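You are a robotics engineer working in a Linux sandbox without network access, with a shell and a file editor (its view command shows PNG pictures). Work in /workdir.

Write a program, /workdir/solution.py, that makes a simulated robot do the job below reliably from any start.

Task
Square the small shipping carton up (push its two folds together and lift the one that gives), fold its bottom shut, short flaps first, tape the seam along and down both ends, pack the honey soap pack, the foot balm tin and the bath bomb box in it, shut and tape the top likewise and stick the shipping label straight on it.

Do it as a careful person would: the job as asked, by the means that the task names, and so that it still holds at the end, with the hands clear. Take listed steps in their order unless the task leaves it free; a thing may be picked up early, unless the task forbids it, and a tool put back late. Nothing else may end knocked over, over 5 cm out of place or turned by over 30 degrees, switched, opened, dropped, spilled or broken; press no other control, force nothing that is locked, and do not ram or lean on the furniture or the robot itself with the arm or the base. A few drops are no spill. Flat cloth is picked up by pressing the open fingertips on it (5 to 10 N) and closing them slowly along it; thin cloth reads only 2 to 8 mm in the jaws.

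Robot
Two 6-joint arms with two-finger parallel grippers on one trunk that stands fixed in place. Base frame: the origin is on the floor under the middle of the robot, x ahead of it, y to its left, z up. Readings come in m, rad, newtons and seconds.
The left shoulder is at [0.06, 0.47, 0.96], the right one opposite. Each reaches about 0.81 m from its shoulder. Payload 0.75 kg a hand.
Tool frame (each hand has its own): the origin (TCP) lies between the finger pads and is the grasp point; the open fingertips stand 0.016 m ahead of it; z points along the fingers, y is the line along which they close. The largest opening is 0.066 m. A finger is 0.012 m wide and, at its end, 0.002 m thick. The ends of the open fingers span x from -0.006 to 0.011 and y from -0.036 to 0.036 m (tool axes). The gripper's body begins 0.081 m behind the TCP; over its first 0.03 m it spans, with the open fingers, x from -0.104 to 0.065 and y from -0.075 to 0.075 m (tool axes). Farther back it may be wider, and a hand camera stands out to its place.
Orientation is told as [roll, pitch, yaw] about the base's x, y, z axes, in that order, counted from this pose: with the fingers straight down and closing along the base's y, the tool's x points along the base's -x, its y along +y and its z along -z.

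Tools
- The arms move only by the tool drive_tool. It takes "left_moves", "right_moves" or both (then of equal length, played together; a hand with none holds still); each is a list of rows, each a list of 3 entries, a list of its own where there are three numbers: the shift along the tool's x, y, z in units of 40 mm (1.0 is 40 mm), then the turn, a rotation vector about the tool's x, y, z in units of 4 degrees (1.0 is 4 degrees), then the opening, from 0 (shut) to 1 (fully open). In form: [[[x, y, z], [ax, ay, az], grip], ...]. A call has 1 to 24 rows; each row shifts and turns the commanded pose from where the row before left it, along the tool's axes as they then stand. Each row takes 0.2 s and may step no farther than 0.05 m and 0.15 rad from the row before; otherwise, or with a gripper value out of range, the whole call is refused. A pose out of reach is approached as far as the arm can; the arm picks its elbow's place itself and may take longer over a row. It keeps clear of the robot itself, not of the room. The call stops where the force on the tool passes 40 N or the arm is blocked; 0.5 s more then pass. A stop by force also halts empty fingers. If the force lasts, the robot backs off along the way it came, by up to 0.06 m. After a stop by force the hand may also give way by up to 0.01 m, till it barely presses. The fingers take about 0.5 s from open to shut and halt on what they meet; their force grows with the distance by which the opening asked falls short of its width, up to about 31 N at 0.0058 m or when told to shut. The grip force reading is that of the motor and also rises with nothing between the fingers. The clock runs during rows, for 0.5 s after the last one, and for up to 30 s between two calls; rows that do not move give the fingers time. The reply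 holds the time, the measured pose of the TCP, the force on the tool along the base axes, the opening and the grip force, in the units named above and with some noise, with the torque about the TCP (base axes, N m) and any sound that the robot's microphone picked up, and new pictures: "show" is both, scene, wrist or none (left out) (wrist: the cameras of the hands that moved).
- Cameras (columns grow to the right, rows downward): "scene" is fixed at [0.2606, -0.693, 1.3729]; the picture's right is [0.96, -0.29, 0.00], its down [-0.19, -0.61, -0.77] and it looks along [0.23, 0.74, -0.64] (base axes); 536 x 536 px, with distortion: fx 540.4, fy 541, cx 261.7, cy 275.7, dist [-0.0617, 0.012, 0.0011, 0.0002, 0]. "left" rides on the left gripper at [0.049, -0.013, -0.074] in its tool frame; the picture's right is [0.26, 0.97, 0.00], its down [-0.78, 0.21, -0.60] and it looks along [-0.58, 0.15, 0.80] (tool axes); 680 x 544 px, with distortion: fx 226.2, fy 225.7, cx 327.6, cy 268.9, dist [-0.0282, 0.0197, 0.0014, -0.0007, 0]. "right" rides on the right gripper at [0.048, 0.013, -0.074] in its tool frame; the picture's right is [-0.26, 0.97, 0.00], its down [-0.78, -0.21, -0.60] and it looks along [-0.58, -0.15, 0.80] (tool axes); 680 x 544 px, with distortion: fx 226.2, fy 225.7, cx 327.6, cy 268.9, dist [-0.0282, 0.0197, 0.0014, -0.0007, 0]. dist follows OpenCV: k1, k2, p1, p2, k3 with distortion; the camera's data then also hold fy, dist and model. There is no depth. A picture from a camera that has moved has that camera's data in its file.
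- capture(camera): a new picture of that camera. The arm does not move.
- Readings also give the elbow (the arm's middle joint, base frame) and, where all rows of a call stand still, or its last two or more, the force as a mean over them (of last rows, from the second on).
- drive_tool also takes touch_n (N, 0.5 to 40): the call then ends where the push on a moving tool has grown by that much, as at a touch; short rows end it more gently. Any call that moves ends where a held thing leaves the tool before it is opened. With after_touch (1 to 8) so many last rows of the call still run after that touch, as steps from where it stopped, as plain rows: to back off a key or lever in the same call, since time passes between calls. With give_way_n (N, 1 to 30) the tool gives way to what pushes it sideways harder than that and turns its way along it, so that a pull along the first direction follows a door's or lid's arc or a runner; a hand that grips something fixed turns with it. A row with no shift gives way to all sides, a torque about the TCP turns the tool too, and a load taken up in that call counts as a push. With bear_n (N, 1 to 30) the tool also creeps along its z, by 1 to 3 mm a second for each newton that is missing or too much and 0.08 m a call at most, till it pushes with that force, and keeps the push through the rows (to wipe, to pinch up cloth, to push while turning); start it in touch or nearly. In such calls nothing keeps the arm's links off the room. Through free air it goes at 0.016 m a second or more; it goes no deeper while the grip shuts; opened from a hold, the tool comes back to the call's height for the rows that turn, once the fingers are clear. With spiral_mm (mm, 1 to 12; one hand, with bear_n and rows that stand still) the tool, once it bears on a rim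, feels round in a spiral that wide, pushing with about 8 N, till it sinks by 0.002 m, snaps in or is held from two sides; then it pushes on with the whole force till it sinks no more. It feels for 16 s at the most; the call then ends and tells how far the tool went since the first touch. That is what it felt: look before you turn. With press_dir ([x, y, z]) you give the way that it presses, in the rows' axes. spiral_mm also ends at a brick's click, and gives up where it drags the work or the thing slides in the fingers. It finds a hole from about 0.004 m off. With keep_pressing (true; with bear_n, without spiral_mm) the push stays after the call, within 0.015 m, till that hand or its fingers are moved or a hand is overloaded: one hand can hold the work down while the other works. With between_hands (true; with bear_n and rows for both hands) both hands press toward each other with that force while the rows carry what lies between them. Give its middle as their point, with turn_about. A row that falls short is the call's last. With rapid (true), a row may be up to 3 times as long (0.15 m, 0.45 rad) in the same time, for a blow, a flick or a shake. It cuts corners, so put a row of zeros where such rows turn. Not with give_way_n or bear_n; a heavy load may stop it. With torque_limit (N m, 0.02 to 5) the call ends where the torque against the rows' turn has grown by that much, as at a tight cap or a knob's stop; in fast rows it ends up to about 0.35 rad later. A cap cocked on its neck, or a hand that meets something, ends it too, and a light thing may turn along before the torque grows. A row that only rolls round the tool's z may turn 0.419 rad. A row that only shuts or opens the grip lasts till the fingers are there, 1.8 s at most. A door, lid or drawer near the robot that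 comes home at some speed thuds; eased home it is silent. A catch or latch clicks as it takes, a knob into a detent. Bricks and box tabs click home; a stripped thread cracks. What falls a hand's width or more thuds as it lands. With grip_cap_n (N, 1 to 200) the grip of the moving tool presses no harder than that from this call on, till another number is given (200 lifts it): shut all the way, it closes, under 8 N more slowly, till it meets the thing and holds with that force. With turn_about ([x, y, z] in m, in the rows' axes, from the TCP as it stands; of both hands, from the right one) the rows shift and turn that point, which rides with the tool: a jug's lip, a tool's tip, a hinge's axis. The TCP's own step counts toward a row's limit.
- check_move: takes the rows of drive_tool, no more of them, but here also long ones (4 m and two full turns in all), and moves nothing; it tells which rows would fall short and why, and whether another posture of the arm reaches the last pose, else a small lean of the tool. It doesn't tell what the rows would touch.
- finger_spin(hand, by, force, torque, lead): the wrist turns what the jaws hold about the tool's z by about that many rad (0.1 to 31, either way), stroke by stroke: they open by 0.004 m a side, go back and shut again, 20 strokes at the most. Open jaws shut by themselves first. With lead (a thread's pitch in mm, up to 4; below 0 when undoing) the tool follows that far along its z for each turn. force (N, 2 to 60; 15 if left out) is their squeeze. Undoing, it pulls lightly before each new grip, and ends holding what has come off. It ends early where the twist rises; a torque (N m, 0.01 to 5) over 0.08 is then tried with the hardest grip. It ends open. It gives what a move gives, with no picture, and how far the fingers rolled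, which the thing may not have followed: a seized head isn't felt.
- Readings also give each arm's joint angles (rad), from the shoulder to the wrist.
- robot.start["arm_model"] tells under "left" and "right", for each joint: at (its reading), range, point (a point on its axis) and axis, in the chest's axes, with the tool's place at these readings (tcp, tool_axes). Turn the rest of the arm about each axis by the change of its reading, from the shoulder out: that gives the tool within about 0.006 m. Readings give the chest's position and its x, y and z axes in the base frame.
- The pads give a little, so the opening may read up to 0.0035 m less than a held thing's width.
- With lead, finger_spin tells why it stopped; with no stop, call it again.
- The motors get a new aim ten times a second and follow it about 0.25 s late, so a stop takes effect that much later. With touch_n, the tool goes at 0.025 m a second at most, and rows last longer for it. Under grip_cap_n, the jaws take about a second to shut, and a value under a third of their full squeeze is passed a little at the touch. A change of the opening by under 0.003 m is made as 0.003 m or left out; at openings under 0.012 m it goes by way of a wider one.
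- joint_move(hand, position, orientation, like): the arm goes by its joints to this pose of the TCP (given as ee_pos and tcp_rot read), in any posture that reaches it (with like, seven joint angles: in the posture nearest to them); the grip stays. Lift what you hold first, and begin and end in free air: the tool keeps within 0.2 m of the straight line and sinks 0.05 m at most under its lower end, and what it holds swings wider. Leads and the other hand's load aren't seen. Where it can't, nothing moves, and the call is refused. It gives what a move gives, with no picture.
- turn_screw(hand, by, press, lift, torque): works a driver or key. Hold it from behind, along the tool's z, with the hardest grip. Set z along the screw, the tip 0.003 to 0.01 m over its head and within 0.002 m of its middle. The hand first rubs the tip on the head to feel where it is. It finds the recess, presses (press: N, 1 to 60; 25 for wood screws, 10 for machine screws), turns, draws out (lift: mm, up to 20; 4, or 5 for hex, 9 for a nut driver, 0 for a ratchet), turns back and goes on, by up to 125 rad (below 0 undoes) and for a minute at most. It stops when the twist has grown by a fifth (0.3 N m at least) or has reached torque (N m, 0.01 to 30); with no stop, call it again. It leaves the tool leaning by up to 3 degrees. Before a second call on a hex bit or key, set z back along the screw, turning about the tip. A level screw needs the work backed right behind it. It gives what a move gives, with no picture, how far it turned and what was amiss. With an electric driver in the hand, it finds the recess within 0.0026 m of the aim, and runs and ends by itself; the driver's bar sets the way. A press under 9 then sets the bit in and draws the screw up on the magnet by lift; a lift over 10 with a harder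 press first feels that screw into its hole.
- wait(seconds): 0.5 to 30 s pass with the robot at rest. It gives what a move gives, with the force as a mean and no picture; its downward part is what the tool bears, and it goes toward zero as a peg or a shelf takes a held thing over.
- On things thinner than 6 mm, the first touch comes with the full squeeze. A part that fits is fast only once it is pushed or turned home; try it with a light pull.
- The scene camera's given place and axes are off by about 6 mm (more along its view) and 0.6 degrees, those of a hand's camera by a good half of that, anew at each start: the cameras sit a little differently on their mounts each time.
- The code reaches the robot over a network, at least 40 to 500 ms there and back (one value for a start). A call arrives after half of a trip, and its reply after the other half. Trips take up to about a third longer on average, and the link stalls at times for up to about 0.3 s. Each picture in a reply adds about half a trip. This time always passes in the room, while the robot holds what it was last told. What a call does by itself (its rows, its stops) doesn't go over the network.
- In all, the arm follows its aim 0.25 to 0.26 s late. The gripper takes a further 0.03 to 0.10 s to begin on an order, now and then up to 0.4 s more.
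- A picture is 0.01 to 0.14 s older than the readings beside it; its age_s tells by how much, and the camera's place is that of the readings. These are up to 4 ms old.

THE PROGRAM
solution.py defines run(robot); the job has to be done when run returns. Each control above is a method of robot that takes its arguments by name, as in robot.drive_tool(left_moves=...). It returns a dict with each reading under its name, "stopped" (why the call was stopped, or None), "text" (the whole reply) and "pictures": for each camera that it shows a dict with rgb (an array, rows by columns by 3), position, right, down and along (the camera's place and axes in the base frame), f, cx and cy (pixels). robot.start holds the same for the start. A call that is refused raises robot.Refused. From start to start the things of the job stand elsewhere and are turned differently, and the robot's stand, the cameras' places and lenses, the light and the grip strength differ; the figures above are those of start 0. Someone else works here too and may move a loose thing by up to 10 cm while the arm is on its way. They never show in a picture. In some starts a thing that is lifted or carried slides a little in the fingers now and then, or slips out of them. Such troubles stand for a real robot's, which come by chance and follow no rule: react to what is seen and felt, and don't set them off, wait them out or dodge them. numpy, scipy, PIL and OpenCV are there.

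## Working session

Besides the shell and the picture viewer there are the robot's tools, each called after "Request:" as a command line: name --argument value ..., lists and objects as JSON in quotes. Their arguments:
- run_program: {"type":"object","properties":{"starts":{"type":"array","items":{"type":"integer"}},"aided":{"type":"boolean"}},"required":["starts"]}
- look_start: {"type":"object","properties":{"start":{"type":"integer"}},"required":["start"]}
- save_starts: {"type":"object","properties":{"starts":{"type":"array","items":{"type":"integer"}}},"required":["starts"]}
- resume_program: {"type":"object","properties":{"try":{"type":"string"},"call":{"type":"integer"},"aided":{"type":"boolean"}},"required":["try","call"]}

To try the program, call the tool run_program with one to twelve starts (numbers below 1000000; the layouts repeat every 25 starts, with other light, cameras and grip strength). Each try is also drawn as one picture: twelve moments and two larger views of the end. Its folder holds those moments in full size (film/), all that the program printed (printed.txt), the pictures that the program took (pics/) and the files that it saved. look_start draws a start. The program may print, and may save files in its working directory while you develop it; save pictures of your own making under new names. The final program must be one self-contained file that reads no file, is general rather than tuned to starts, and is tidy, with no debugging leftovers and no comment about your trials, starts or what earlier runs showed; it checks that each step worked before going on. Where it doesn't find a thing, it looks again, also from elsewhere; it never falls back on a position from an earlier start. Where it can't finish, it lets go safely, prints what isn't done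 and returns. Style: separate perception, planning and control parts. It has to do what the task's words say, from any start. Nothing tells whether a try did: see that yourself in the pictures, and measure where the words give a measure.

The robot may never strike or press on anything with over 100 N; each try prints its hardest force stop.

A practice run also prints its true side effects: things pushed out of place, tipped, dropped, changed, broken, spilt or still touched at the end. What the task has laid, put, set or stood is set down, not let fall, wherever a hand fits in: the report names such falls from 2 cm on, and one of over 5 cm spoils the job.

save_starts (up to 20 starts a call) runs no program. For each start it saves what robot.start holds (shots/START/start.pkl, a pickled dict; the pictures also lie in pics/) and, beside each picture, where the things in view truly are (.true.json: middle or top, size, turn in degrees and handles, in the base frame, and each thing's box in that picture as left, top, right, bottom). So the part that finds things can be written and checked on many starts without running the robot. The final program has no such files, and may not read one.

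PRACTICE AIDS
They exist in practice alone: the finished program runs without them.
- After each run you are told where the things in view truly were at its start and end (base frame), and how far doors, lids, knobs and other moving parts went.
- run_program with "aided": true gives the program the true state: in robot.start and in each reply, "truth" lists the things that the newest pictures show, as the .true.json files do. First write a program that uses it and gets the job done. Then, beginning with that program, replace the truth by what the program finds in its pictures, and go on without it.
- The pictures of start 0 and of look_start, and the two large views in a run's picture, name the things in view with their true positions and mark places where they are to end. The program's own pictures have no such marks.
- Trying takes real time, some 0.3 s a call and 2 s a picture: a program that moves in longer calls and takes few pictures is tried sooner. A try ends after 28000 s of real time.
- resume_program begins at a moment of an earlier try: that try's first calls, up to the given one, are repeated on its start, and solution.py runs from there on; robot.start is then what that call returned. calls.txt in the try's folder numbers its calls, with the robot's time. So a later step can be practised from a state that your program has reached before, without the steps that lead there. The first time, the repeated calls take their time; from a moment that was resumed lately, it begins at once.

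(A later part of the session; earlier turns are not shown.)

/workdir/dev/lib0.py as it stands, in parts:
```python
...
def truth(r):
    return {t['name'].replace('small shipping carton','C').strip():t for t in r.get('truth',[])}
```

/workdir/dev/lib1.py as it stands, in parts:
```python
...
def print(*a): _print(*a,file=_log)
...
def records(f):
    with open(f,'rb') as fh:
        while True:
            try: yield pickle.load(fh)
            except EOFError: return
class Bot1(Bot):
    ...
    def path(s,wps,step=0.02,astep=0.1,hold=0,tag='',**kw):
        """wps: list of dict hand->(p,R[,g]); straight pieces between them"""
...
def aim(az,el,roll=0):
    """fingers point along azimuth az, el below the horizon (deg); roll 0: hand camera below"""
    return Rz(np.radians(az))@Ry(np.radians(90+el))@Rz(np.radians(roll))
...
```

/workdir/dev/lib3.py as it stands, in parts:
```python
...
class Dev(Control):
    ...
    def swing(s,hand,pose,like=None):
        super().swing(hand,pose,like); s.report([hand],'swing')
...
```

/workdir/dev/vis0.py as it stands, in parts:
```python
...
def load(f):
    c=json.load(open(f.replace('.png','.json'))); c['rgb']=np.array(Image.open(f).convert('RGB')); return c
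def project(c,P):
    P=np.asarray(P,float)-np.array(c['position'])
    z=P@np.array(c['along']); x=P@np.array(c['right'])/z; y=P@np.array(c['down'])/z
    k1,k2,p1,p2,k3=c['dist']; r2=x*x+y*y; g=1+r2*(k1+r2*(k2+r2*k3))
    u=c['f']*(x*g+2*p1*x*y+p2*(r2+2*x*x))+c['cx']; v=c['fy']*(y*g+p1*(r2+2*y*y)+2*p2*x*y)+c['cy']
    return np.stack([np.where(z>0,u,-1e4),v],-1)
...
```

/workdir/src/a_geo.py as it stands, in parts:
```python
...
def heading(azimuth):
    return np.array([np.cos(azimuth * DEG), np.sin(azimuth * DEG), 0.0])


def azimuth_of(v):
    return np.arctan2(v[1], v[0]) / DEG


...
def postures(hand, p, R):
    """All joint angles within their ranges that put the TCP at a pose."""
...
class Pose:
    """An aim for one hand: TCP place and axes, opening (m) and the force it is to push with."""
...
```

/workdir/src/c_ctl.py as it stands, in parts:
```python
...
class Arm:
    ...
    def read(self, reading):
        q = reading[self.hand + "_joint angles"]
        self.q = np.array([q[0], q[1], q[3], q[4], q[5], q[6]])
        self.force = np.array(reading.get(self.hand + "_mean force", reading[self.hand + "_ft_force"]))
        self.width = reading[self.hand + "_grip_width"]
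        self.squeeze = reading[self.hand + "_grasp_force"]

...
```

View /tmp/a.png

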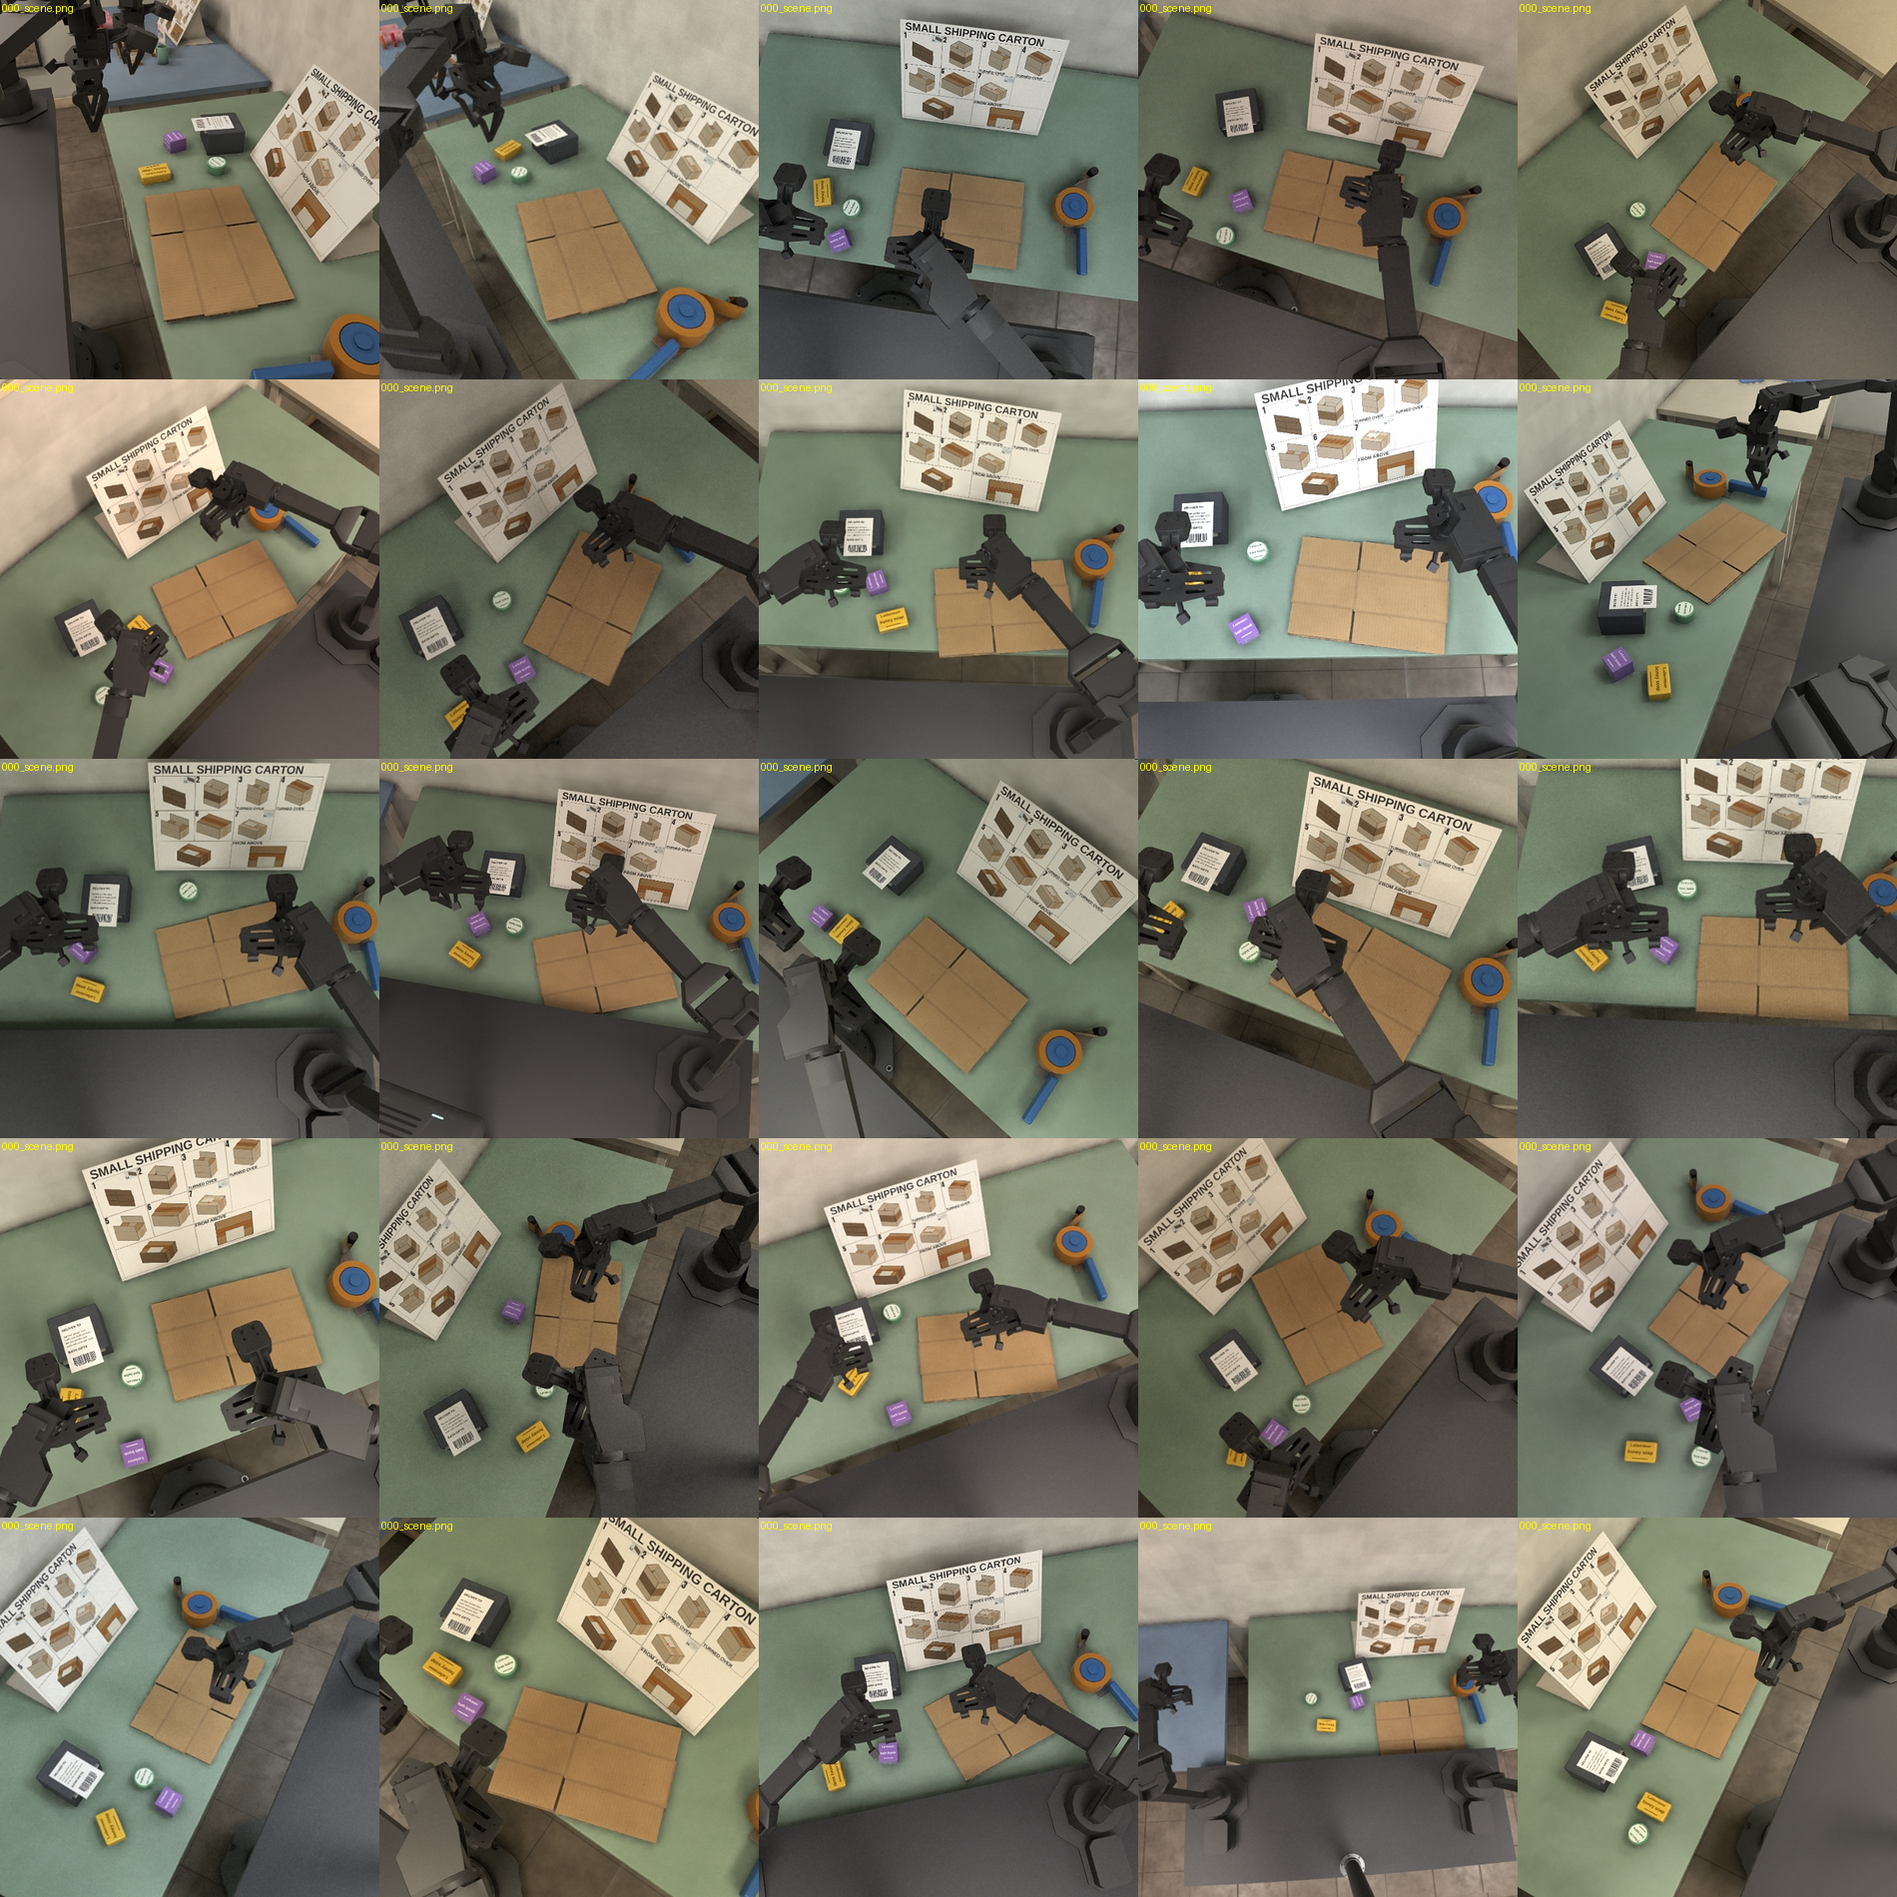

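```bash
cd /workdir && python3 - <<'E'
import json,pickle,sys,numpy as np
sys.path.insert(0,'dev')
t=json.load(open('shots/2/pics/000_scene.true.json'))
for x in (t if isinstance(t,list) else t.get('things',t)): print(x)
import lib0
from c_ctl import * if False else None
E
python3 - <<'E'
import json,pickle,sys,numpy as np
sys.path.insert(0,'/workdir/dev')
t=json.load(open('/workdir/shots/2/pics/000_scene.true.json'))
print(type(t))
for x in (t if isinstance(t,list) else t.items()): print(json.dumps(x)[:420])
print(open('/workdir/shots/2/pics/000_left.json').read())
E
```

```text
<class 'dict'>
["time_s", 0.0]
["things", [{"name": "small shipping carton", "centre": [0.445, -0.145, 0.742], "size": [0.22, 0.101, 0.004], "yaw": -90.0, "tilt": 0, "foot_top_z": [0.74, 0.743]}, {"name": "honey soap pack", "centre": [0.461, 0.181, 0.754], "size": [0.08, 0.05, 0.028], "yaw": 15.0, "tilt": 0, "foot_top_z": [0.74, 0.768], "box": [77, 251, 106, 293]}, {"name": "small shipping carton inside", "top": [0.4, -0.145, 0.818], "size": [0.20
{"position": [0.2877, 0.0967, 1.0867], "right": [-0.2516, 0.9676, 0.022], "down": [0.785, 0.1907, 0.5894], "along": [0.5661, 0.1655, -0.8076], "f": 226.2, "cx": 327.6, "cy": 268.9, "fy": 225.7, "dist": [-0.0282, 0.0197, 0.0014, -0.0007, 0], "model": "radial", "age_s": 0.133}  File "<stdin>", line 6
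    from c_ctl import * if False else None
                        ^^
SyntaxError: invalid syntax
```

```bash
cd /tmp && python3 - <<'E'
import sys; sys.path.insert(0,'/workdir/dev')
from lib3 import *
from builtins import print
for f,k in (('026',-1),):
    r=list(records(f'/workdir/runs/{f}_start2/data.pkl'))[k][2]
    for t in r['truth']:
        if 'carton' in t['name']: print({a:b for a,b in t.items() if a not in ('foot_top_z',)})
E
ls /workdir/runs/052_start2 /workdir/runs/052_start2/pics | head -30
```

```text
{'name': 'small shipping carton', 'centre': [0.296, -0.062, 0.866], 'size': [0.22, 0.101, 0.004], 'yaw': -83.0, 'tilt': 90}
{'name': 'small shipping carton inside', 'top': [0.372, -0.052, 0.911], 'size': [0.208, 0.138], 'yaw': -83.0}
{'name': 'small shipping carton right wall', 'centre': [0.387, -0.174, 0.866], 'moves': 'turns', 'axis': [0.0, 0.0, 1.0], 'pivot': [0.312, -0.171, 0.866], 'now': 81.2, 'shut_open': [90.0, 0.0]}
{'name': 'small shipping carton left wall', 'centre': [0.359, 0.048, 0.866], 'moves': 'turns', 'axis': [0.0, 0.0, 1.0], 'pivot': [0.434, 0.044, 0.866], 'now': 81.2, 'shut_open': [90.0, 0.0]}
{'name': 'small shipping carton right top flap', 'centre': [0.387, -0.174, 0.782], 'handles': [[0.387, -0.174, 0.752]], 'moves': 'turns', 'axis': [1.0, -0.03, 0.0], 'pivot': [0.387, -0.174, 0.82], 'now': -0.0, 'shut_open': [90.0, 0.0]}
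{'name': 'small shipping carton left top flap', 'centre': [0.359, 0.047, 0.782], 'handles': [[0.359, 0.046, 0.752]], 'moves': 'turns', 'axis': [-1.0, 0.03, 0.0], 'pivot': [0.359, 0.048, 0.82], 'now': 1.3, 'shut_open': [90.0, 0.0]}
{'name': 'small shipping carton right bottom flap', 'centre': [0.387, -0.174, 0.951], 'handles': [[0.363, -0.174, 0.981]], 'moves': 'turns', 'axis': [-1.0, 0.03, 0.0], 'pivot': [0.387, -0.174, 0.913], 'now': -0.0, 'shut_open': [90.0, 0.0]}
{'name': 'small shipping carton left bottom flap', 'centre': [0.359, 0.048, 0.951], 'handles': [[0.383, 0.047, 0.981]], 'moves': 'turns', 'axis': [1.0, -0.03, 0.0], 'pivot': [0.359, 0.048, 0.913], 'now': 0.0, 'shut_open': [90.0, 0.0]}
{'name': 'small shipping carton back wall', 'centre': [0.45, -0.065, 0.866], 'moves': 'turns', 'axis': [0.0, 0.0, 1.0], 'pivot': [0.462, -0.174, 0.866], 'now': 98.8, 'shut_open': [90.0, 0.0]}
{'name': 'small shipping carton back top flap', 'centre': [0.45, -0.065, 0.778], 'handles': [[0.45, -0.065, 0.748]], 'moves': 'turns', 'axis': [-0.13, 0.99, 0.0], 'pivot': [0.45, -0.065, 0.816], 'now': 0.4, 'shut_open': [90.0, 0.0]}
{'name': 'small shipping carton back bottom flap', 'centre': [0.45, -0.065, 0.955], 'handles': [[0.455, -0.1, 0.985]], 'moves': 'turns', 'axis': [0.13, -0.99, 0.0], 'pivot': [0.45, -0.065, 0.917], 'now': 0.0, 'shut_open': [90.0, 0.0]}
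{'name': 'small shipping carton front top flap', 'centre': [0.297, -0.062, 0.778], 'handles': [[0.298, -0.062, 0.748]], 'moves': 'turns', 'axis': [0.13, -0.99, 0.0], 'pivot': [0.296, -0.062, 0.816], 'now': 1.5, 'shut_open': [90.0, 0.0]}
/workdir/runs/052_start2:
calls.txt
data.pkl
film
film.png
log.txt
pics
printed.txt
solution.py

/workdir/runs/052_start2/pics:
221_scene.json
221_scene.png
247_scene.json
247_scene.png
266_scene.json
266_scene.png
275_scene.json
275_scene.png
```

```bash
cd /workdir && cat > solution.py <<'E'
import os,sys,time
sys.path.insert(0,'/workdir/dev')
from lib3 import *
CAM={'left':(np.array([0.049,-0.013,-0.074]),np.array([-0.58,0.15,0.8]),np.array([-0.78,0.21,-0.6])),'right':(np.array([0.048,0.013,-0.074]),np.array([-0.58,-0.15,0.8]),np.array([-0.78,-0.21,-0.6]))}
def run(robot):
    b=Dev(robot); b.quiet=True
    T=truth(robot.start); c=np.array(T['C']['centre'])+0.075*heading(T['C']['yaw'])
    rng=np.random.default_rng(1); out=[]
    park={'left':Pose([0.3,0.5,1.1],aim(0,80)),'right':Pose([0.3,-0.5,1.1],aim(0,80))}
    for h in HANDS: b.swing(h,park[h])
    out.append(('scene',None,robot.capture(camera='scene')['pictures']['scene']))
    for h in HANDS:
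        S=[]
        while len(S)<22:
            p=rng.uniform([0.25,-0.4,0.93],[0.55,0.25,1.15]); w=azimuth_of(p-SHOULDER[h])
            R=aim(w+rng.uniform(-80,80),rng.uniform(10,100),rng.uniform(-180,180))
            qs=postures(h,p,R)
            if not qs or np.linalg.norm(p-0.2*R[:,2]-SHOULDER[h])>0.59 or (p-0.2*R[:,2])[0]<0.22: continue
            o=p+R@CAM[h][0]; d=c-o; dist=np.linalg.norm(d); d=R.T@d/dist
            if d@CAM[h][1]<0.85 or d@CAM[h][2]>-0.25 or dist>0.45: continue
            q=qs[rng.integers(len(qs))]
            if abs(q[4])<0.2: continue
            S.append((q,Pose(p,R)))
        q=b.arm[h].aim
        while S:
            i=int(np.argmin([np.abs(s[0]-q).sum() for s in S])); q,P=S.pop(i)
            try: b.swing(h,P,like=q)
            except robot.Refused as e: print('refused',e); continue
            if b.reading['stopped']: print(b.reading['stopped'])
            r=robot.capture(camera=h)
            out.append((h,b.arm[h].q.copy(),r['pictures'][h],r['truth'],b.reading[h+'_ee_pos']))
        b.swing(h,park[h])
    pickle.dump((robot.start['truth'],out),open('cal.pkl','wb'))
E
```

```text
(no output)
```

Request:
run_program --starts '[2,4,12,20]' --aided true

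```text
start 2: the program ran to its end; ended at 129 s after 93 calls; force stops 0; side effects: none; picture: runs/053_start2/film.png
truly, at the start (base frame, m): small shipping carton middle [0.445, -0.145, 0.742], turned -90.0 degrees; honey soap pack middle [0.461, 0.181, 0.754], turned 15.0 degrees; small shipping carton inside top [0.4, -0.145, 0.818], turned -90.0 degrees; foot balm tin middle [0.426, 0.086, 0.756], turned -16.0 degrees; bath bomb box middle [0.329, 0.103, 0.761], turned 121.0 degrees; shipping label middle [0.585, 0.125, 0.815], turned -90.0 degrees; small shipping carton left bottom flap middle [0.36, -0.11, 0.748], turned to 0.0 degrees (shut 90.0, open 0.0); small shipping carton front bottom flap middle [0.356, -0.145, 0.742], turned to 0.0 degrees (shut 90.0, open 0.0); small shipping carton back bottom flap middle [0.356, -0.295, 0.751], turned to 0.0 degrees (shut 90.0, open 0.0); small shipping carton left wall middle [0.445, -0.11, 0.748], turned to 2.0 degrees (shut 90.0, open 0.0); small shipping carton back wall middle [0.445, -0.295, 0.751], turned to 178.0 degrees (shut 90.0, open 0.0); label feeder middle [0.611, 0.125, 0.777], turned -90.0 degrees; small shipping carton left top flap middle [0.53, -0.11, 0.748], turned to 0.0 degrees (shut 90.0, open 0.0); small shipping carton front top flap middle [0.534, -0.145, 0.742], turned to 0.0 degrees (shut 90.0, open 0.0); small shipping carton back top flap middle [0.534, -0.295, 0.751], turned to 0.0 degrees (shut 90.0, open 0.0)
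truly, at the end (base frame, m): small shipping carton middle [0.445, -0.145, 0.742], turned -90.0 degrees; honey soap pack middle [0.461, 0.181, 0.754], turned 15.0 degrees; small shipping carton inside top [0.4, -0.145, 0.818], turned -90.0 degrees; foot balm tin middle [0.426, 0.086, 0.756], turned -16.0 degrees; bath bomb box middle [0.329, 0.103, 0.761], turned 121.0 degrees; shipping label middle [0.585, 0.125, 0.815], turned -90.0 degrees; blue tape gun middle [0.478, -0.553, 0.769], turned 5.0 degrees; small shipping carton right bottom flap middle [0.36, -0.33, 0.744], turned to -0.0 degrees (shut 90.0, open 0.0); small shipping carton back bottom flap middle [0.356, -0.295, 0.751], turned to 0.0 degrees (shut 90.0, open 0.0); small shipping carton right wall middle [0.445, -0.33, 0.744], turned to 2.0 degrees (shut 90.0, open 0.0); small shipping carton back wall middle [0.445, -0.295, 0.751], turned to 178.0 degrees (shut 90.0, open 0.0)
truly, parts that move: small shipping carton left bottom flap turns from 90 (shut) to 0 (open) degrees: 0 at the start, 0 to 0 on the way, 0 at the end; small shipping carton front bottom flap turns from 90 (shut) to 0 (open) degrees: 0 at the start, 0 to 0 on the way, 0 at the end; small shipping carton back bottom flap turns from 90 (shut) to 0 (open) degrees: 0 at the start, 0 to 0 on the way, 0 at the end; small shipping carton left wall turns from 90 (shut) to 0 (open) degrees: 2 at the start, 2 to 2 on the way, 2 at the end; small shipping carton back wall turns from 90 (shut) to 0 (open) degrees: 178 at the start, 178 to 178 on the way, 178 at the end; small shipping carton left top flap turns from 90 (shut) to 0 (open) degrees: 0 at the start, 0 to 0 on the way, 0 at the end; small shipping carton front top flap turns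 from 90 (shut) to 0 (open) degrees: 0 at the start, 0 to 0 on the way, 0 at the end; small shipping carton back top flap turns from 90 (shut) to 0 (open) degrees: 0 at the start, 0 to 0 on the way, 0 at the end

start 4: the program ran to its end; ended at 106 s after 93 calls; force stops 0; side effects: none; picture: runs/053_start4/film.png
truly, at the start (base frame, m): small shipping carton middle [0.441, -0.173, 0.742], turned -83.0 degrees; honey soap pack middle [0.434, 0.201, 0.754], turned 27.0 degrees; small shipping carton inside top [0.397, -0.179, 0.818], turned -83.0 degrees; foot balm tin middle [0.61, -0.058, 0.756], turned 176.0 degrees; bath bomb box middle [0.452, 0.019, 0.761], turned -149.0 degrees; shipping label middle [0.561, 0.109, 0.815], turned -102.0 degrees; small shipping carton back wall middle [0.46, -0.322, 0.751], turned to 178.0 degrees (shut 90.0, open 0.0); small shipping carton back bottom flap middle [0.372, -0.333, 0.751], turned to 0.0 degrees (shut 90.0, open 0.0); small shipping carton left bottom flap middle [0.353, -0.149, 0.748], turned to 0.0 degrees (shut 90.0, open 0.0); small shipping carton left wall middle [0.437, -0.138, 0.748], turned to 2.0 degrees (shut 90.0, open 0.0); small shipping carton back top flap middle [0.548, -0.311, 0.751], turned to 0.0 degrees (shut 90.0, open 0.0); label feeder middle [0.587, 0.104, 0.777], turned -102.0 degrees; small shipping carton front bottom flap middle [0.353, -0.184, 0.742], turned to 0.0 degrees (shut 90.0, open 0.0); small shipping carton left top flap middle [0.521, -0.128, 0.748], turned to 0.0 degrees (shut 90.0, open 0.0); small shipping carton front top flap middle [0.529, -0.162, 0.742], turned to 0.0 degrees (shut 90.0, open 0.0); blue tape gun middle [0.554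, -0.596, 0.769], turned 5.0 degrees
truly, at the end (base frame, m): small shipping carton middle [0.441, -0.173, 0.742], turned -83.0 degrees; honey soap pack middle [0.434, 0.201, 0.754], turned 27.0 degrees; small shipping carton inside top [0.397, -0.179, 0.818], turned -83.0 degrees; foot balm tin middle [0.61, -0.058, 0.756], turned 176.0 degrees; bath bomb box middle [0.452, 0.019, 0.761], turned -149.0 degrees; shipping label middle [0.561, 0.109, 0.815], turned -102.0 degrees; small shipping carton back bottom flap middle [0.372, -0.333, 0.751], turned to 0.0 degrees (shut 90.0, open 0.0); small shipping carton back wall middle [0.46, -0.322, 0.751], turned to 178.0 degrees (shut 90.0, open 0.0); blue tape gun middle [0.554, -0.596, 0.769], turned 5.0 degrees
truly, parts that move: small shipping carton back wall turns from 90 (shut) to 0 (open) degrees: 178 at the start, 178 to 178 on the way, 178 at the end; small shipping carton back bottom flap turns from 90 (shut) to 0 (open) degrees: 0 at the start, 0 to 0 on the way, 0 at the end; small shipping carton left bottom flap turns from 90 (shut) to 0 (open) degrees: 0 at the start, 0 to 0 on the way, 0 at the end; small shipping carton left wall turns from 90 (shut) to 0 (open) degrees: 2 at the start, 2 to 2 on the way, 2 at the end; small shipping carton back top flap turns from 90 (shut) to 0 (open) degrees: 0 at the start, 0 to 0 on the way, 0 at the end; small shipping carton front bottom flap turns from 90 (shut) to 0 (open) degrees: 0 at the start, 0 to 0 on the way, 0 at the end; small shipping carton left top flap turns from 90 (shut) to 0 (open) degrees: 0 at the start, 0 to 0 on the way, 0 at the end; small shipping carton front top flap turns from 90 (shut) to 0 (open) degrees: 0 at the start, 0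 to 0 on the way, 0 at the end

start 12: the program crashed; ended at 0 s after 0 calls; force stops 0; side effects: none; picture: runs/053_start12/film.png
truly, at the start (base frame, m): honey soap pack middle [0.385, 0.106, 0.754], turned 3.0 degrees; small shipping carton inside top [0.4, -0.145, 0.818], turned -90.0 degrees; foot balm tin middle [0.34, 0.031, 0.756], turned 69.0 degrees; bath bomb box middle [0.366, 0.178, 0.761], turned -86.0 degrees; shipping label middle [0.585, 0.125, 0.815], turned -90.0 degrees; small shipping carton left bottom flap middle [0.36, -0.11, 0.748], turned to 0.0 degrees (shut 90.0, open 0.0); small shipping carton front bottom flap middle [0.356, -0.145, 0.742], turned to 0.0 degrees (shut 90.0, open 0.0); small shipping carton left wall middle [0.445, -0.11, 0.748], turned to 2.0 degrees (shut 90.0, open 0.0); small shipping carton back bottom flap middle [0.356, -0.295, 0.751], turned to 0.0 degrees (shut 90.0, open 0.0); small shipping carton back wall middle [0.445, -0.295, 0.751], turned to 178.0 degrees (shut 90.0, open 0.0); small shipping carton left top flap middle [0.53, -0.11, 0.748], turned to 0.0 degrees (shut 90.0, open 0.0); small shipping carton front top flap middle [0.534, -0.145, 0.742], turned to 0.0 degrees (shut 90.0, open 0.0); label feeder middle [0.611, 0.125, 0.777], turned -90.0 degrees
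truly, at the end (base frame, m): honey soap pack middle [0.385, 0.106, 0.754], turned 3.0 degrees; small shipping carton inside top [0.4, -0.145, 0.818], turned -90.0 degrees; foot balm tin middle [0.34, 0.031, 0.756], turned 69.0 degrees; bath bomb box middle [0.366, 0.178, 0.761], turned -86.0 degrees; shipping label middle [0.585, 0.125, 0.815], turned -90.0 degrees; small shipping carton left bottom flap middle [0.36, -0.11, 0.748], turned to 0.0 degrees (shut 90.0, open 0.0); small shipping carton front bottom flap middle [0.356, -0.145, 0.742], turned to 0.0 degrees (shut 90.0, open 0.0); small shipping carton left wall middle [0.445, -0.11, 0.748], turned to 2.0 degrees (shut 90.0, open 0.0); small shipping carton back bottom flap middle [0.356, -0.295, 0.751], turned to 0.0 degrees (shut 90.0, open 0.0); small shipping carton back wall middle [0.445, -0.295, 0.751], turned to 178.0 degrees (shut 90.0, open 0.0); small shipping carton left top flap middle [0.53, -0.11, 0.748], turned to 0.0 degrees (shut 90.0, open 0.0); small shipping carton front top flap middle [0.534, -0.145, 0.742], turned to 0.0 degrees (shut 90.0, open 0.0); label feeder middle [0.611, 0.125, 0.777], turned -90.0 degrees
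truly, parts that move: small shipping carton left bottom flap turns from 90 (shut) to 0 (open) degrees: 0 at the start, 0 to 0 on the way, 0 at the end; small shipping carton front bottom flap turns from 90 (shut) to 0 (open) degrees: 0 at the start, 0 to 0 on the way, 0 at the end; small shipping carton left wall turns from 90 (shut) to 0 (open) degrees: 2 at the start, 2 to 2 on the way, 2 at the end; small shipping carton back bottom flap turns from 90 (shut) to 0 (open) degrees: 0 at the start, 0 to 0 on the way, 0 at the end; small shipping carton back wall turns from 90 (shut) to 0 (open) degrees: 178 at the start, 178 to 178 on the way, 178 at the end; small shipping carton left top flap turns from 90 (shut) to 0 (open) degrees: 0 at the start, 0 to 0 on the way, 0 at the end; small shipping carton front top flap turns from 90 (shut) to 0 (open) degrees: 0 at the start, 0 to 0 on the way, 0 at the end
Traceback (most recent call last):
  File "solution.py", line 7, in run
    T=truth(robot.start); c=np.array(T['C']['centre'])+0.075*heading(T['C']['yaw'])
                                     ~^^^^^
KeyError: 'C'

start 20: the program ran to its end; ended at 126 s after 93 calls; force stops 0; side effects: none; picture: runs/053_start20/film.png
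truly, at the start (base frame, m): small shipping carton middle [0.484, -0.137, 0.742], turned -91.0 degrees; honey soap pack middle [0.511, 0.233, 0.754], turned -38.0 degrees; small shipping carton inside top [0.439, -0.136, 0.818], turned -91.0 degrees; foot balm tin middle [0.496, 0.086, 0.756], turned 97.0 degrees; bath bomb box middle [0.411, 0.114, 0.761], turned -94.0 degrees; shipping label middle [0.638, 0.168, 0.815], turned -94.0 degrees; small shipping carton left bottom flap middle [0.4, -0.101, 0.748], turned to 0.0 degrees (shut 90.0, open 0.0); small shipping carton front bottom flap middle [0.395, -0.136, 0.742], turned to 0.0 degrees (shut 90.0, open 0.0); small shipping carton left wall middle [0.485, -0.102, 0.748], turned to 2.0 degrees (shut 90.0, open 0.0); small shipping carton back bottom flap middle [0.392, -0.285, 0.751], turned to 0.0 degrees (shut 90.0, open 0.0); small shipping carton back wall middle [0.481, -0.287, 0.751], turned to 178.0 degrees (shut 90.0, open 0.0); small shipping carton left top flap middle [0.569, -0.104, 0.748], turned to 0.0 degrees (shut 90.0, open 0.0); small shipping carton front top flap middle [0.573, -0.139, 0.742], turned to 0.0 degrees (shut 90.0, open 0.0); small shipping carton back top flap middle [0.57, -0.289, 0.751], turned to 0.0 degrees (shut 90.0, open 0.0); short divider middle [0.525, 0.92, 0.762], turned -90.0 degrees; bamboo wall panel middle [0.525, 1.0, 0.773], turned -90.0 degrees
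truly, at the end (base frame, m): small shipping carton middle [0.484, -0.137, 0.742], turned -91.0 degrees; honey soap pack middle [0.511, 0.233, 0.754], turned -38.0 degrees; small shipping carton inside top [0.439, -0.136, 0.818], turned -91.0 degrees; foot balm tin middle [0.496, 0.086, 0.756], turned 97.0 degrees; bath bomb box middle [0.411, 0.114, 0.761], turned -94.0 degrees; shipping label middle [0.638, 0.168, 0.815], turned -94.0 degrees; small shipping carton right bottom flap middle [0.395, -0.321, 0.744], turned to -0.0 degrees (shut 90.0, open 0.0); small shipping carton back bottom flap middle [0.392, -0.285, 0.751], turned to 0.0 degrees (shut 90.0, open 0.0); small shipping carton right wall middle [0.48, -0.323, 0.744], turned to 2.0 degrees (shut 90.0, open 0.0); blue tape gun middle [0.568, -0.474, 0.769], turned 1.0 degrees; small shipping carton back wall middle [0.481, -0.287, 0.751], turned to 178.0 degrees (shut 90.0, open 0.0)
truly, parts that move: small shipping carton left bottom flap turns from 90 (shut) to 0 (open) degrees: 0 at the start, 0 to 0 on the way, 0 at the end; small shipping carton front bottom flap turns from 90 (shut) to 0 (open) degrees: 0 at the start, 0 to 0 on the way, 0 at the end; small shipping carton left wall turns from 90 (shut) to 0 (open) degrees: 2 at the start, 2 to 2 on the way, 2 at the end; small shipping carton back bottom flap turns from 90 (shut) to 0 (open) degrees: 0 at the start, 0 to 0 on the way, 0 at the end; small shipping carton back wall turns from 90 (shut) to 0 (open) degrees: 178 at the start, 178 to 178 on the way, 178 at the end; small shipping carton left top flap turns from 90 (shut) to 0 (open) degrees: 0 at the start, 0 to 0 on the way, 0 at the end; small shipping carton front top flap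 turns from 90 (shut) to 0 (open) degrees: 0 at the start, 0 to 0 on the way, 0 at the end; small shipping carton back top flap turns from 90 (shut) to 0 (open) degrees: 0 at the start, 0 to 0 on the way, 0 at the end
```

```bash
cd /tmp && cat > /tmp/v1.py <<'E'
import sys,pickle; sys.path.insert(0,'/workdir/dev')
from lib3 import *
from builtins import print
import vis0
from PIL import Image
T0,out=pickle.load(open('/workdir/runs/053_start2/cal.pkl','rb'))
T=truth({'truth':T0}); c=np.array(T['C']['centre']); d=heading(T['C']['yaw']); e=np.cross(Z,d)
P=np.array([c+a*d+b*e+0.008*Z for a,b in((-0.11,-0.127),(0.26,-0.127),(0.26,0.127),(-0.11,0.127))])
ims=[]
for o in out[1::4]:
    cam=o[2]; im=cam['rgb'].copy()
    Q=np.concatenate([np.linspace(P[i],P[(i+1)%4],30) for i in range(4)])
    for u in vis0.project(cam,Q): cv2.circle(im,tuple(int(round(x)) for x in np.clip(u,-1e4,1e4)),1,(255,0,0),-1)
    ims.append(im)
ims=ims[:9]
Image.fromarray(np.vstack([np.hstack(ims[i:i+3]) for i in (0,3,6)])).save('/tmp/a.png')
E
python3 /tmp/v1.py
```

```text
(no output)
```

View /tmp/a.png

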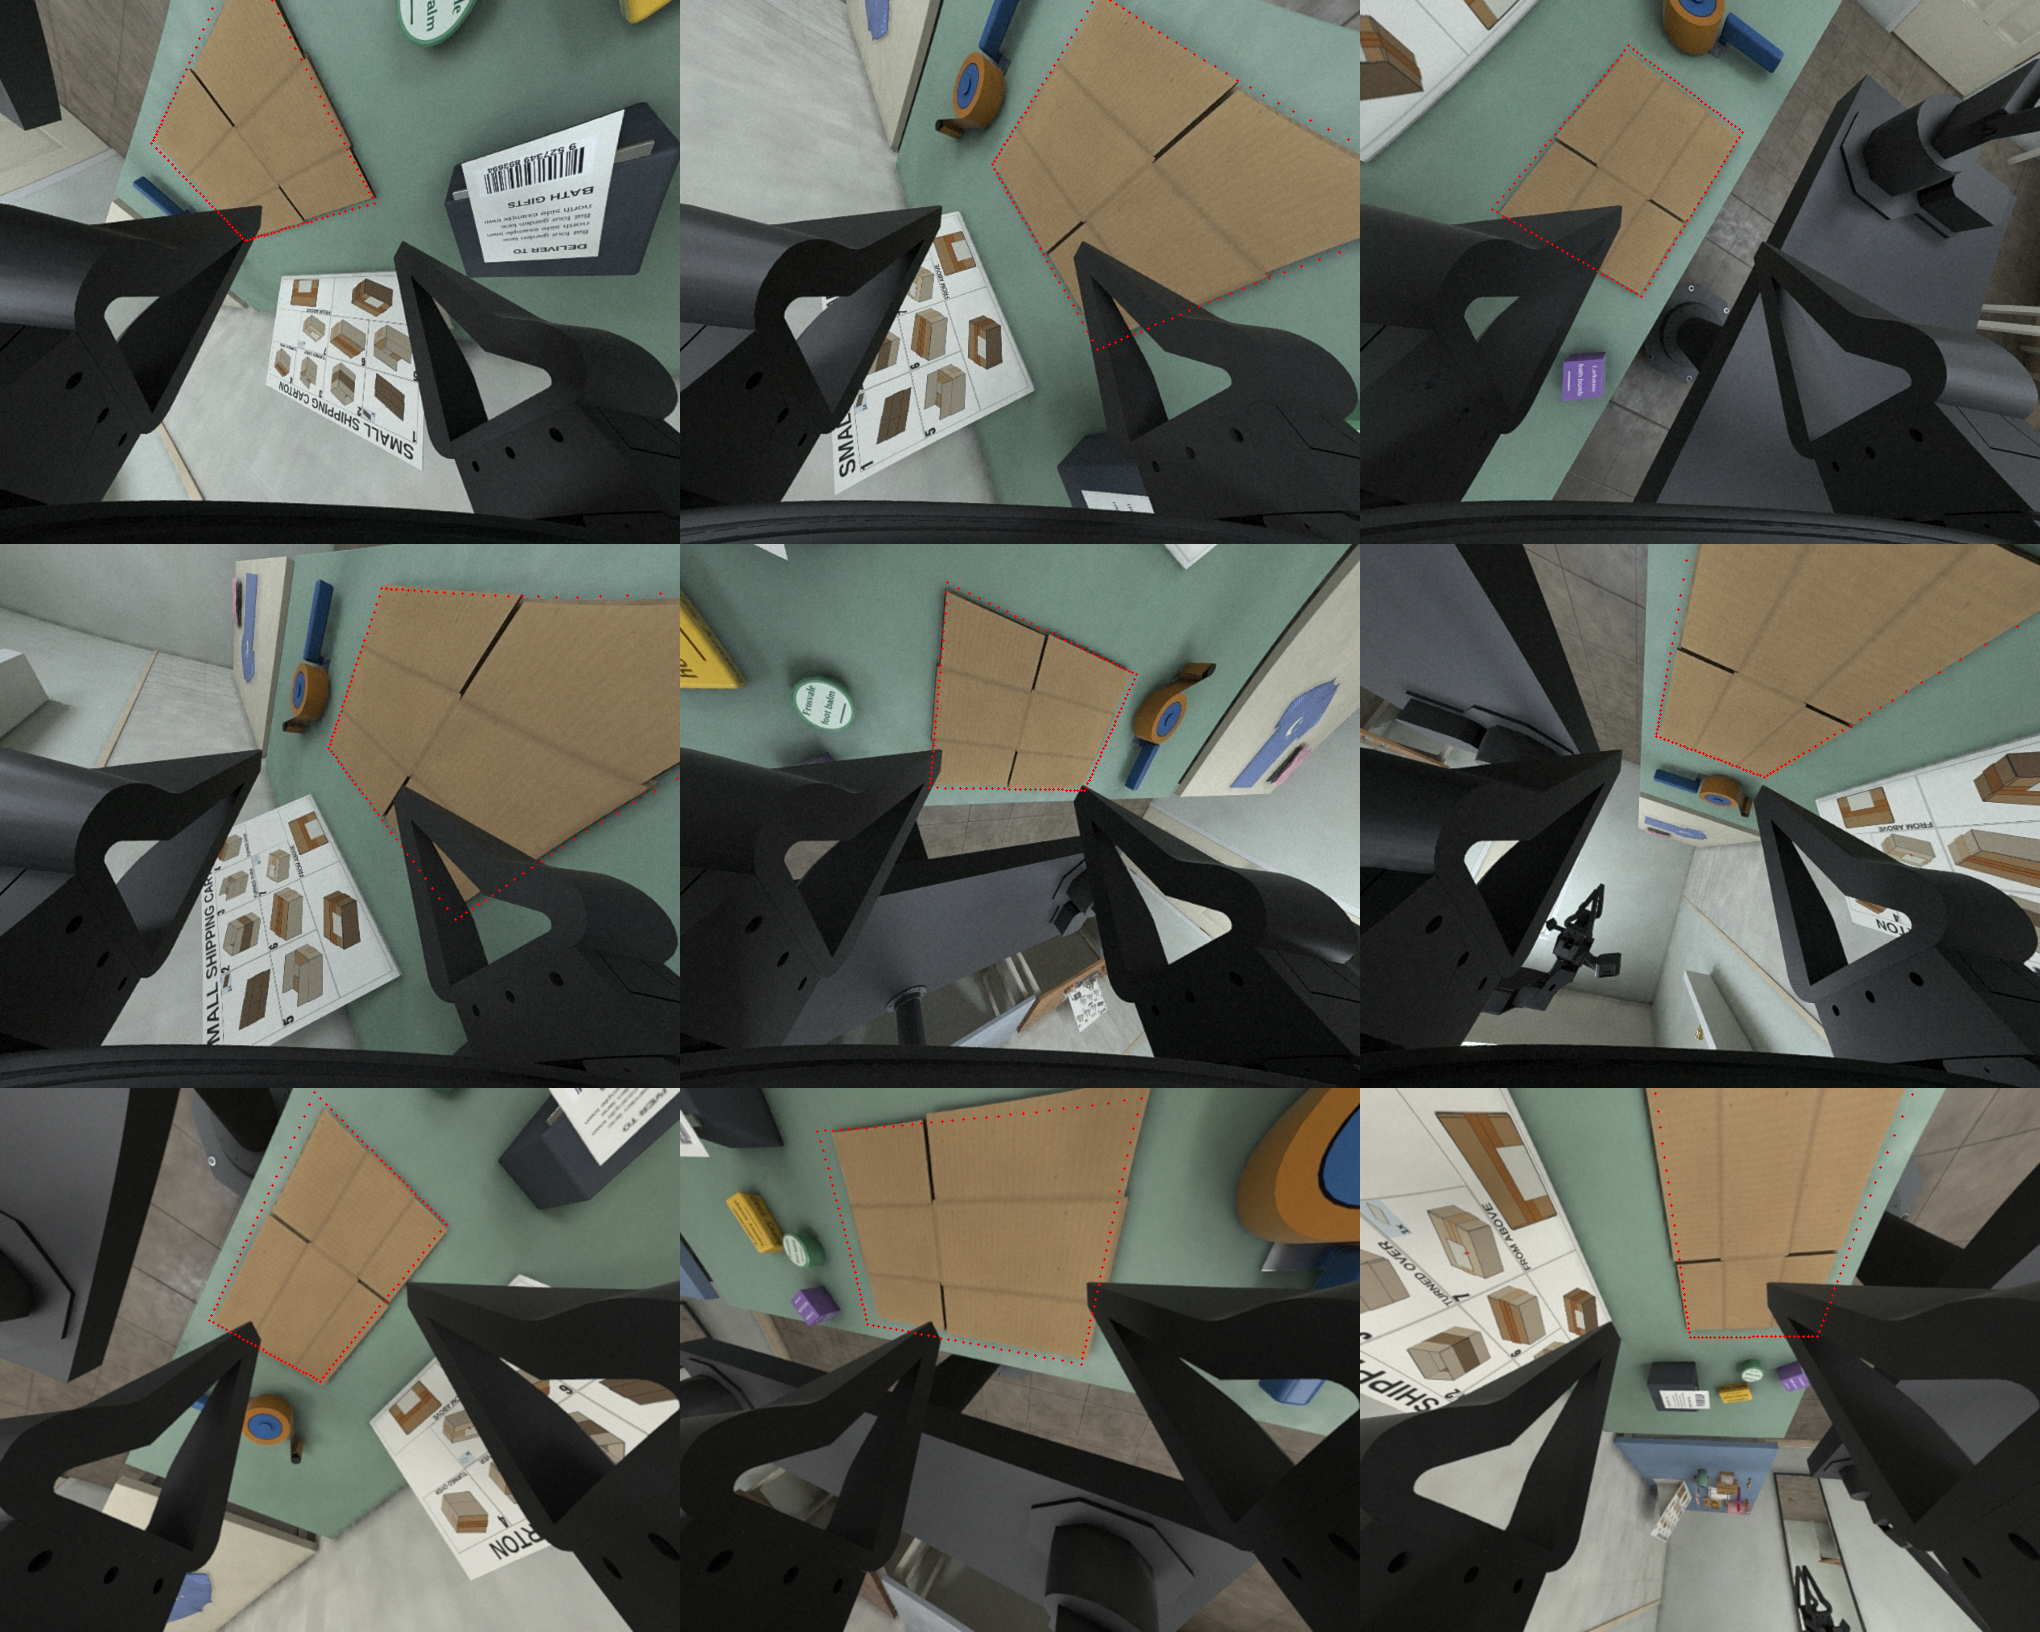

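```bash
cd /tmp && cat > /tmp/v2.py <<'E'
# colour statistics of things over starts and cameras
import sys,pickle,json; sys.path.insert(0,'/workdir/dev'); sys.path.insert(0,'/workdir/src')
import numpy as np, cv2, vis0
rows={}
def chroma(rgb):
    L=np.log(cv2.GaussianBlur(rgb.astype(np.float32),(0,0),1.0)+4)
    return np.stack([L[...,0]-L[...,1],L[...,1]-L[...,2]],-1),L.mean(2)
for s in range(25):
  for cam in ('scene','left','right'):
    c=vis0.load(f'/workdir/shots/{s}/pics/000_{cam}.png'); T=json.load(open(f'/workdir/shots/{s}/pics/000_{cam}.true.json'))['things']
    ch,L=chroma(c['rgb'])
    g=(ch[...,0]<-0.03)&(ch[...,1]>ch[...,0]+0.1)&(L>np.log(50))
    if g.mean()<0.03: print('no table',s,cam); continue
    tab=np.median(ch[g],0); tl=np.median(L[g])
    rows.setdefault(('table',cam),[]).append([*tab,np.exp(tl)])
    if cam!='scene': 
        d=(L<np.log(60))&(L>np.log(20)); d[:300]=False
        rows.setdefault(('finger',cam),[]).append([*(np.median(ch[d],0)-tab),np.median(L[d])-tl]); continue
    for t in T:
        P=None
        if t['name'] in('honey soap pack','bath bomb box','foot balm tin','shipping label','small shipping carton left wall','small shipping carton left top flap'):
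            P=np.array(t['centre'])+[0,0,t.get('size',[0,0,0])[2]/2]; n=t['name'][-12:]
        if t['name']=='blue tape gun': P=np.array(t['handles'][0]); n='handle'
        if P is None: continue
        u,v=np.round(vis0.project(c,P)).astype(int)
        if not(6<u<530 and 6<v<530): continue
        k=(slice(v-5,v+6),slice(u-5,u+6))
        if np.median(L[k])<np.log(50): continue
        rows.setdefault((n,cam),[]).append([*(np.median(ch[k],(0,1))-tab),np.median(L[k])-tl])
np.set_printoptions(precision=2,suppress=True)
for k,v in rows.items():
    v=np.array(v); print(k,len(v),'med',np.median(v,0),'p10',np.percentile(v,10,0),'p90',np.percentile(v,90,0),'min',v.min(0),'max',v.max(0))
E
python3 /tmp/v2.py
```

```text
no table 8 left
('table', 'scene') 25 med [ -0.09   0.19 118.78] p10 [ -0.15   0.13 101.58] p90 [ -0.06   0.23 137.03] min [-0.16  0.09 92.98] max [ -0.04   0.27 158.52]
('ey soap pack', 'scene') 23 med [0.36 0.88 0.01] p10 [ 0.3   0.58 -0.14] p90 [0.37 0.9  0.06] min [ 0.03  0.04 -0.79] max [0.37 0.91 0.12]
('oot balm tin', 'scene') 24 med [ 0.08 -0.07  0.51] p10 [ 0.06 -0.07  0.14] p90 [ 0.1  -0.05  0.59] min [ 0.   -0.13 -0.91] max [ 0.15 -0.01  0.63]
('ath bomb box', 'scene') 25 med [ 0.36 -0.53  0.17] p10 [ 0.27 -0.58  0.06] p90 [ 0.38 -0.39  0.24] min [ 0.05 -0.61 -0.49] max [ 0.4  -0.1   0.28]
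('ipping label', 'scene') 25 med [ 0.14 -0.11  0.5 ] p10 [ 0.11 -0.12  0.44] p90 [ 0.15 -0.1   0.58] min [ 0.1  -0.14 -0.8 ] max [ 0.15 -0.09  0.61]
('on left wall', 'scene') 23 med [0.34 0.2  0.01] p10 [ 0.32  0.19 -0.14] p90 [0.35 0.21 0.07] min [ 0.15 -0.12 -0.5 ] max [0.36 0.23 0.18]
('eft top flap', 'scene') 25 med [0.34 0.2  0.01] p10 [ 0.33  0.19 -0.11] p90 [0.36 0.21 0.09] min [ 0.32  0.18 -0.23] max [0.36 0.23 0.15]
('table', 'left') 24 med [ -0.1    0.18 128.55] p10 [ -0.16   0.12 113.11] p90 [ -0.06   0.22 161.21] min [-0.19  0.08 96.4 ] max [ -0.04   0.25 170.72]
('finger', 'left') 24 med [ 0.15 -0.06 -1.32] p10 [ 0.13 -0.08 -1.42] p90 [ 0.16 -0.05 -1.22] min [ 0.12 -0.09 -1.46] max [ 0.16 -0.04 -1.16]
('table', 'right') 25 med [ -0.11   0.18 126.77] p10 [ -0.13   0.12 111.84] p90 [ -0.08   0.21 156.74] min [ -0.16   0.11 109.01] max [ -0.04   0.27 160.44]
('finger', 'right') 25 med [ 0.15 -0.05 -1.32] p10 [ 0.14 -0.06 -1.37] p90 [ 0.16 -0.04 -1.27] min [ 0.13 -0.06 -1.41] max [ 0.16 -0.04 -1.2 ]
('handle', 'scene') 5 med [-0.15 -0.42 -0.45] p10 [-0.29 -0.51 -0.52] p90 [ 0.09 -0.09 -0.23] min [-0.3  -0.52 -0.53] max [ 0.15 -0.06 -0.21]
```

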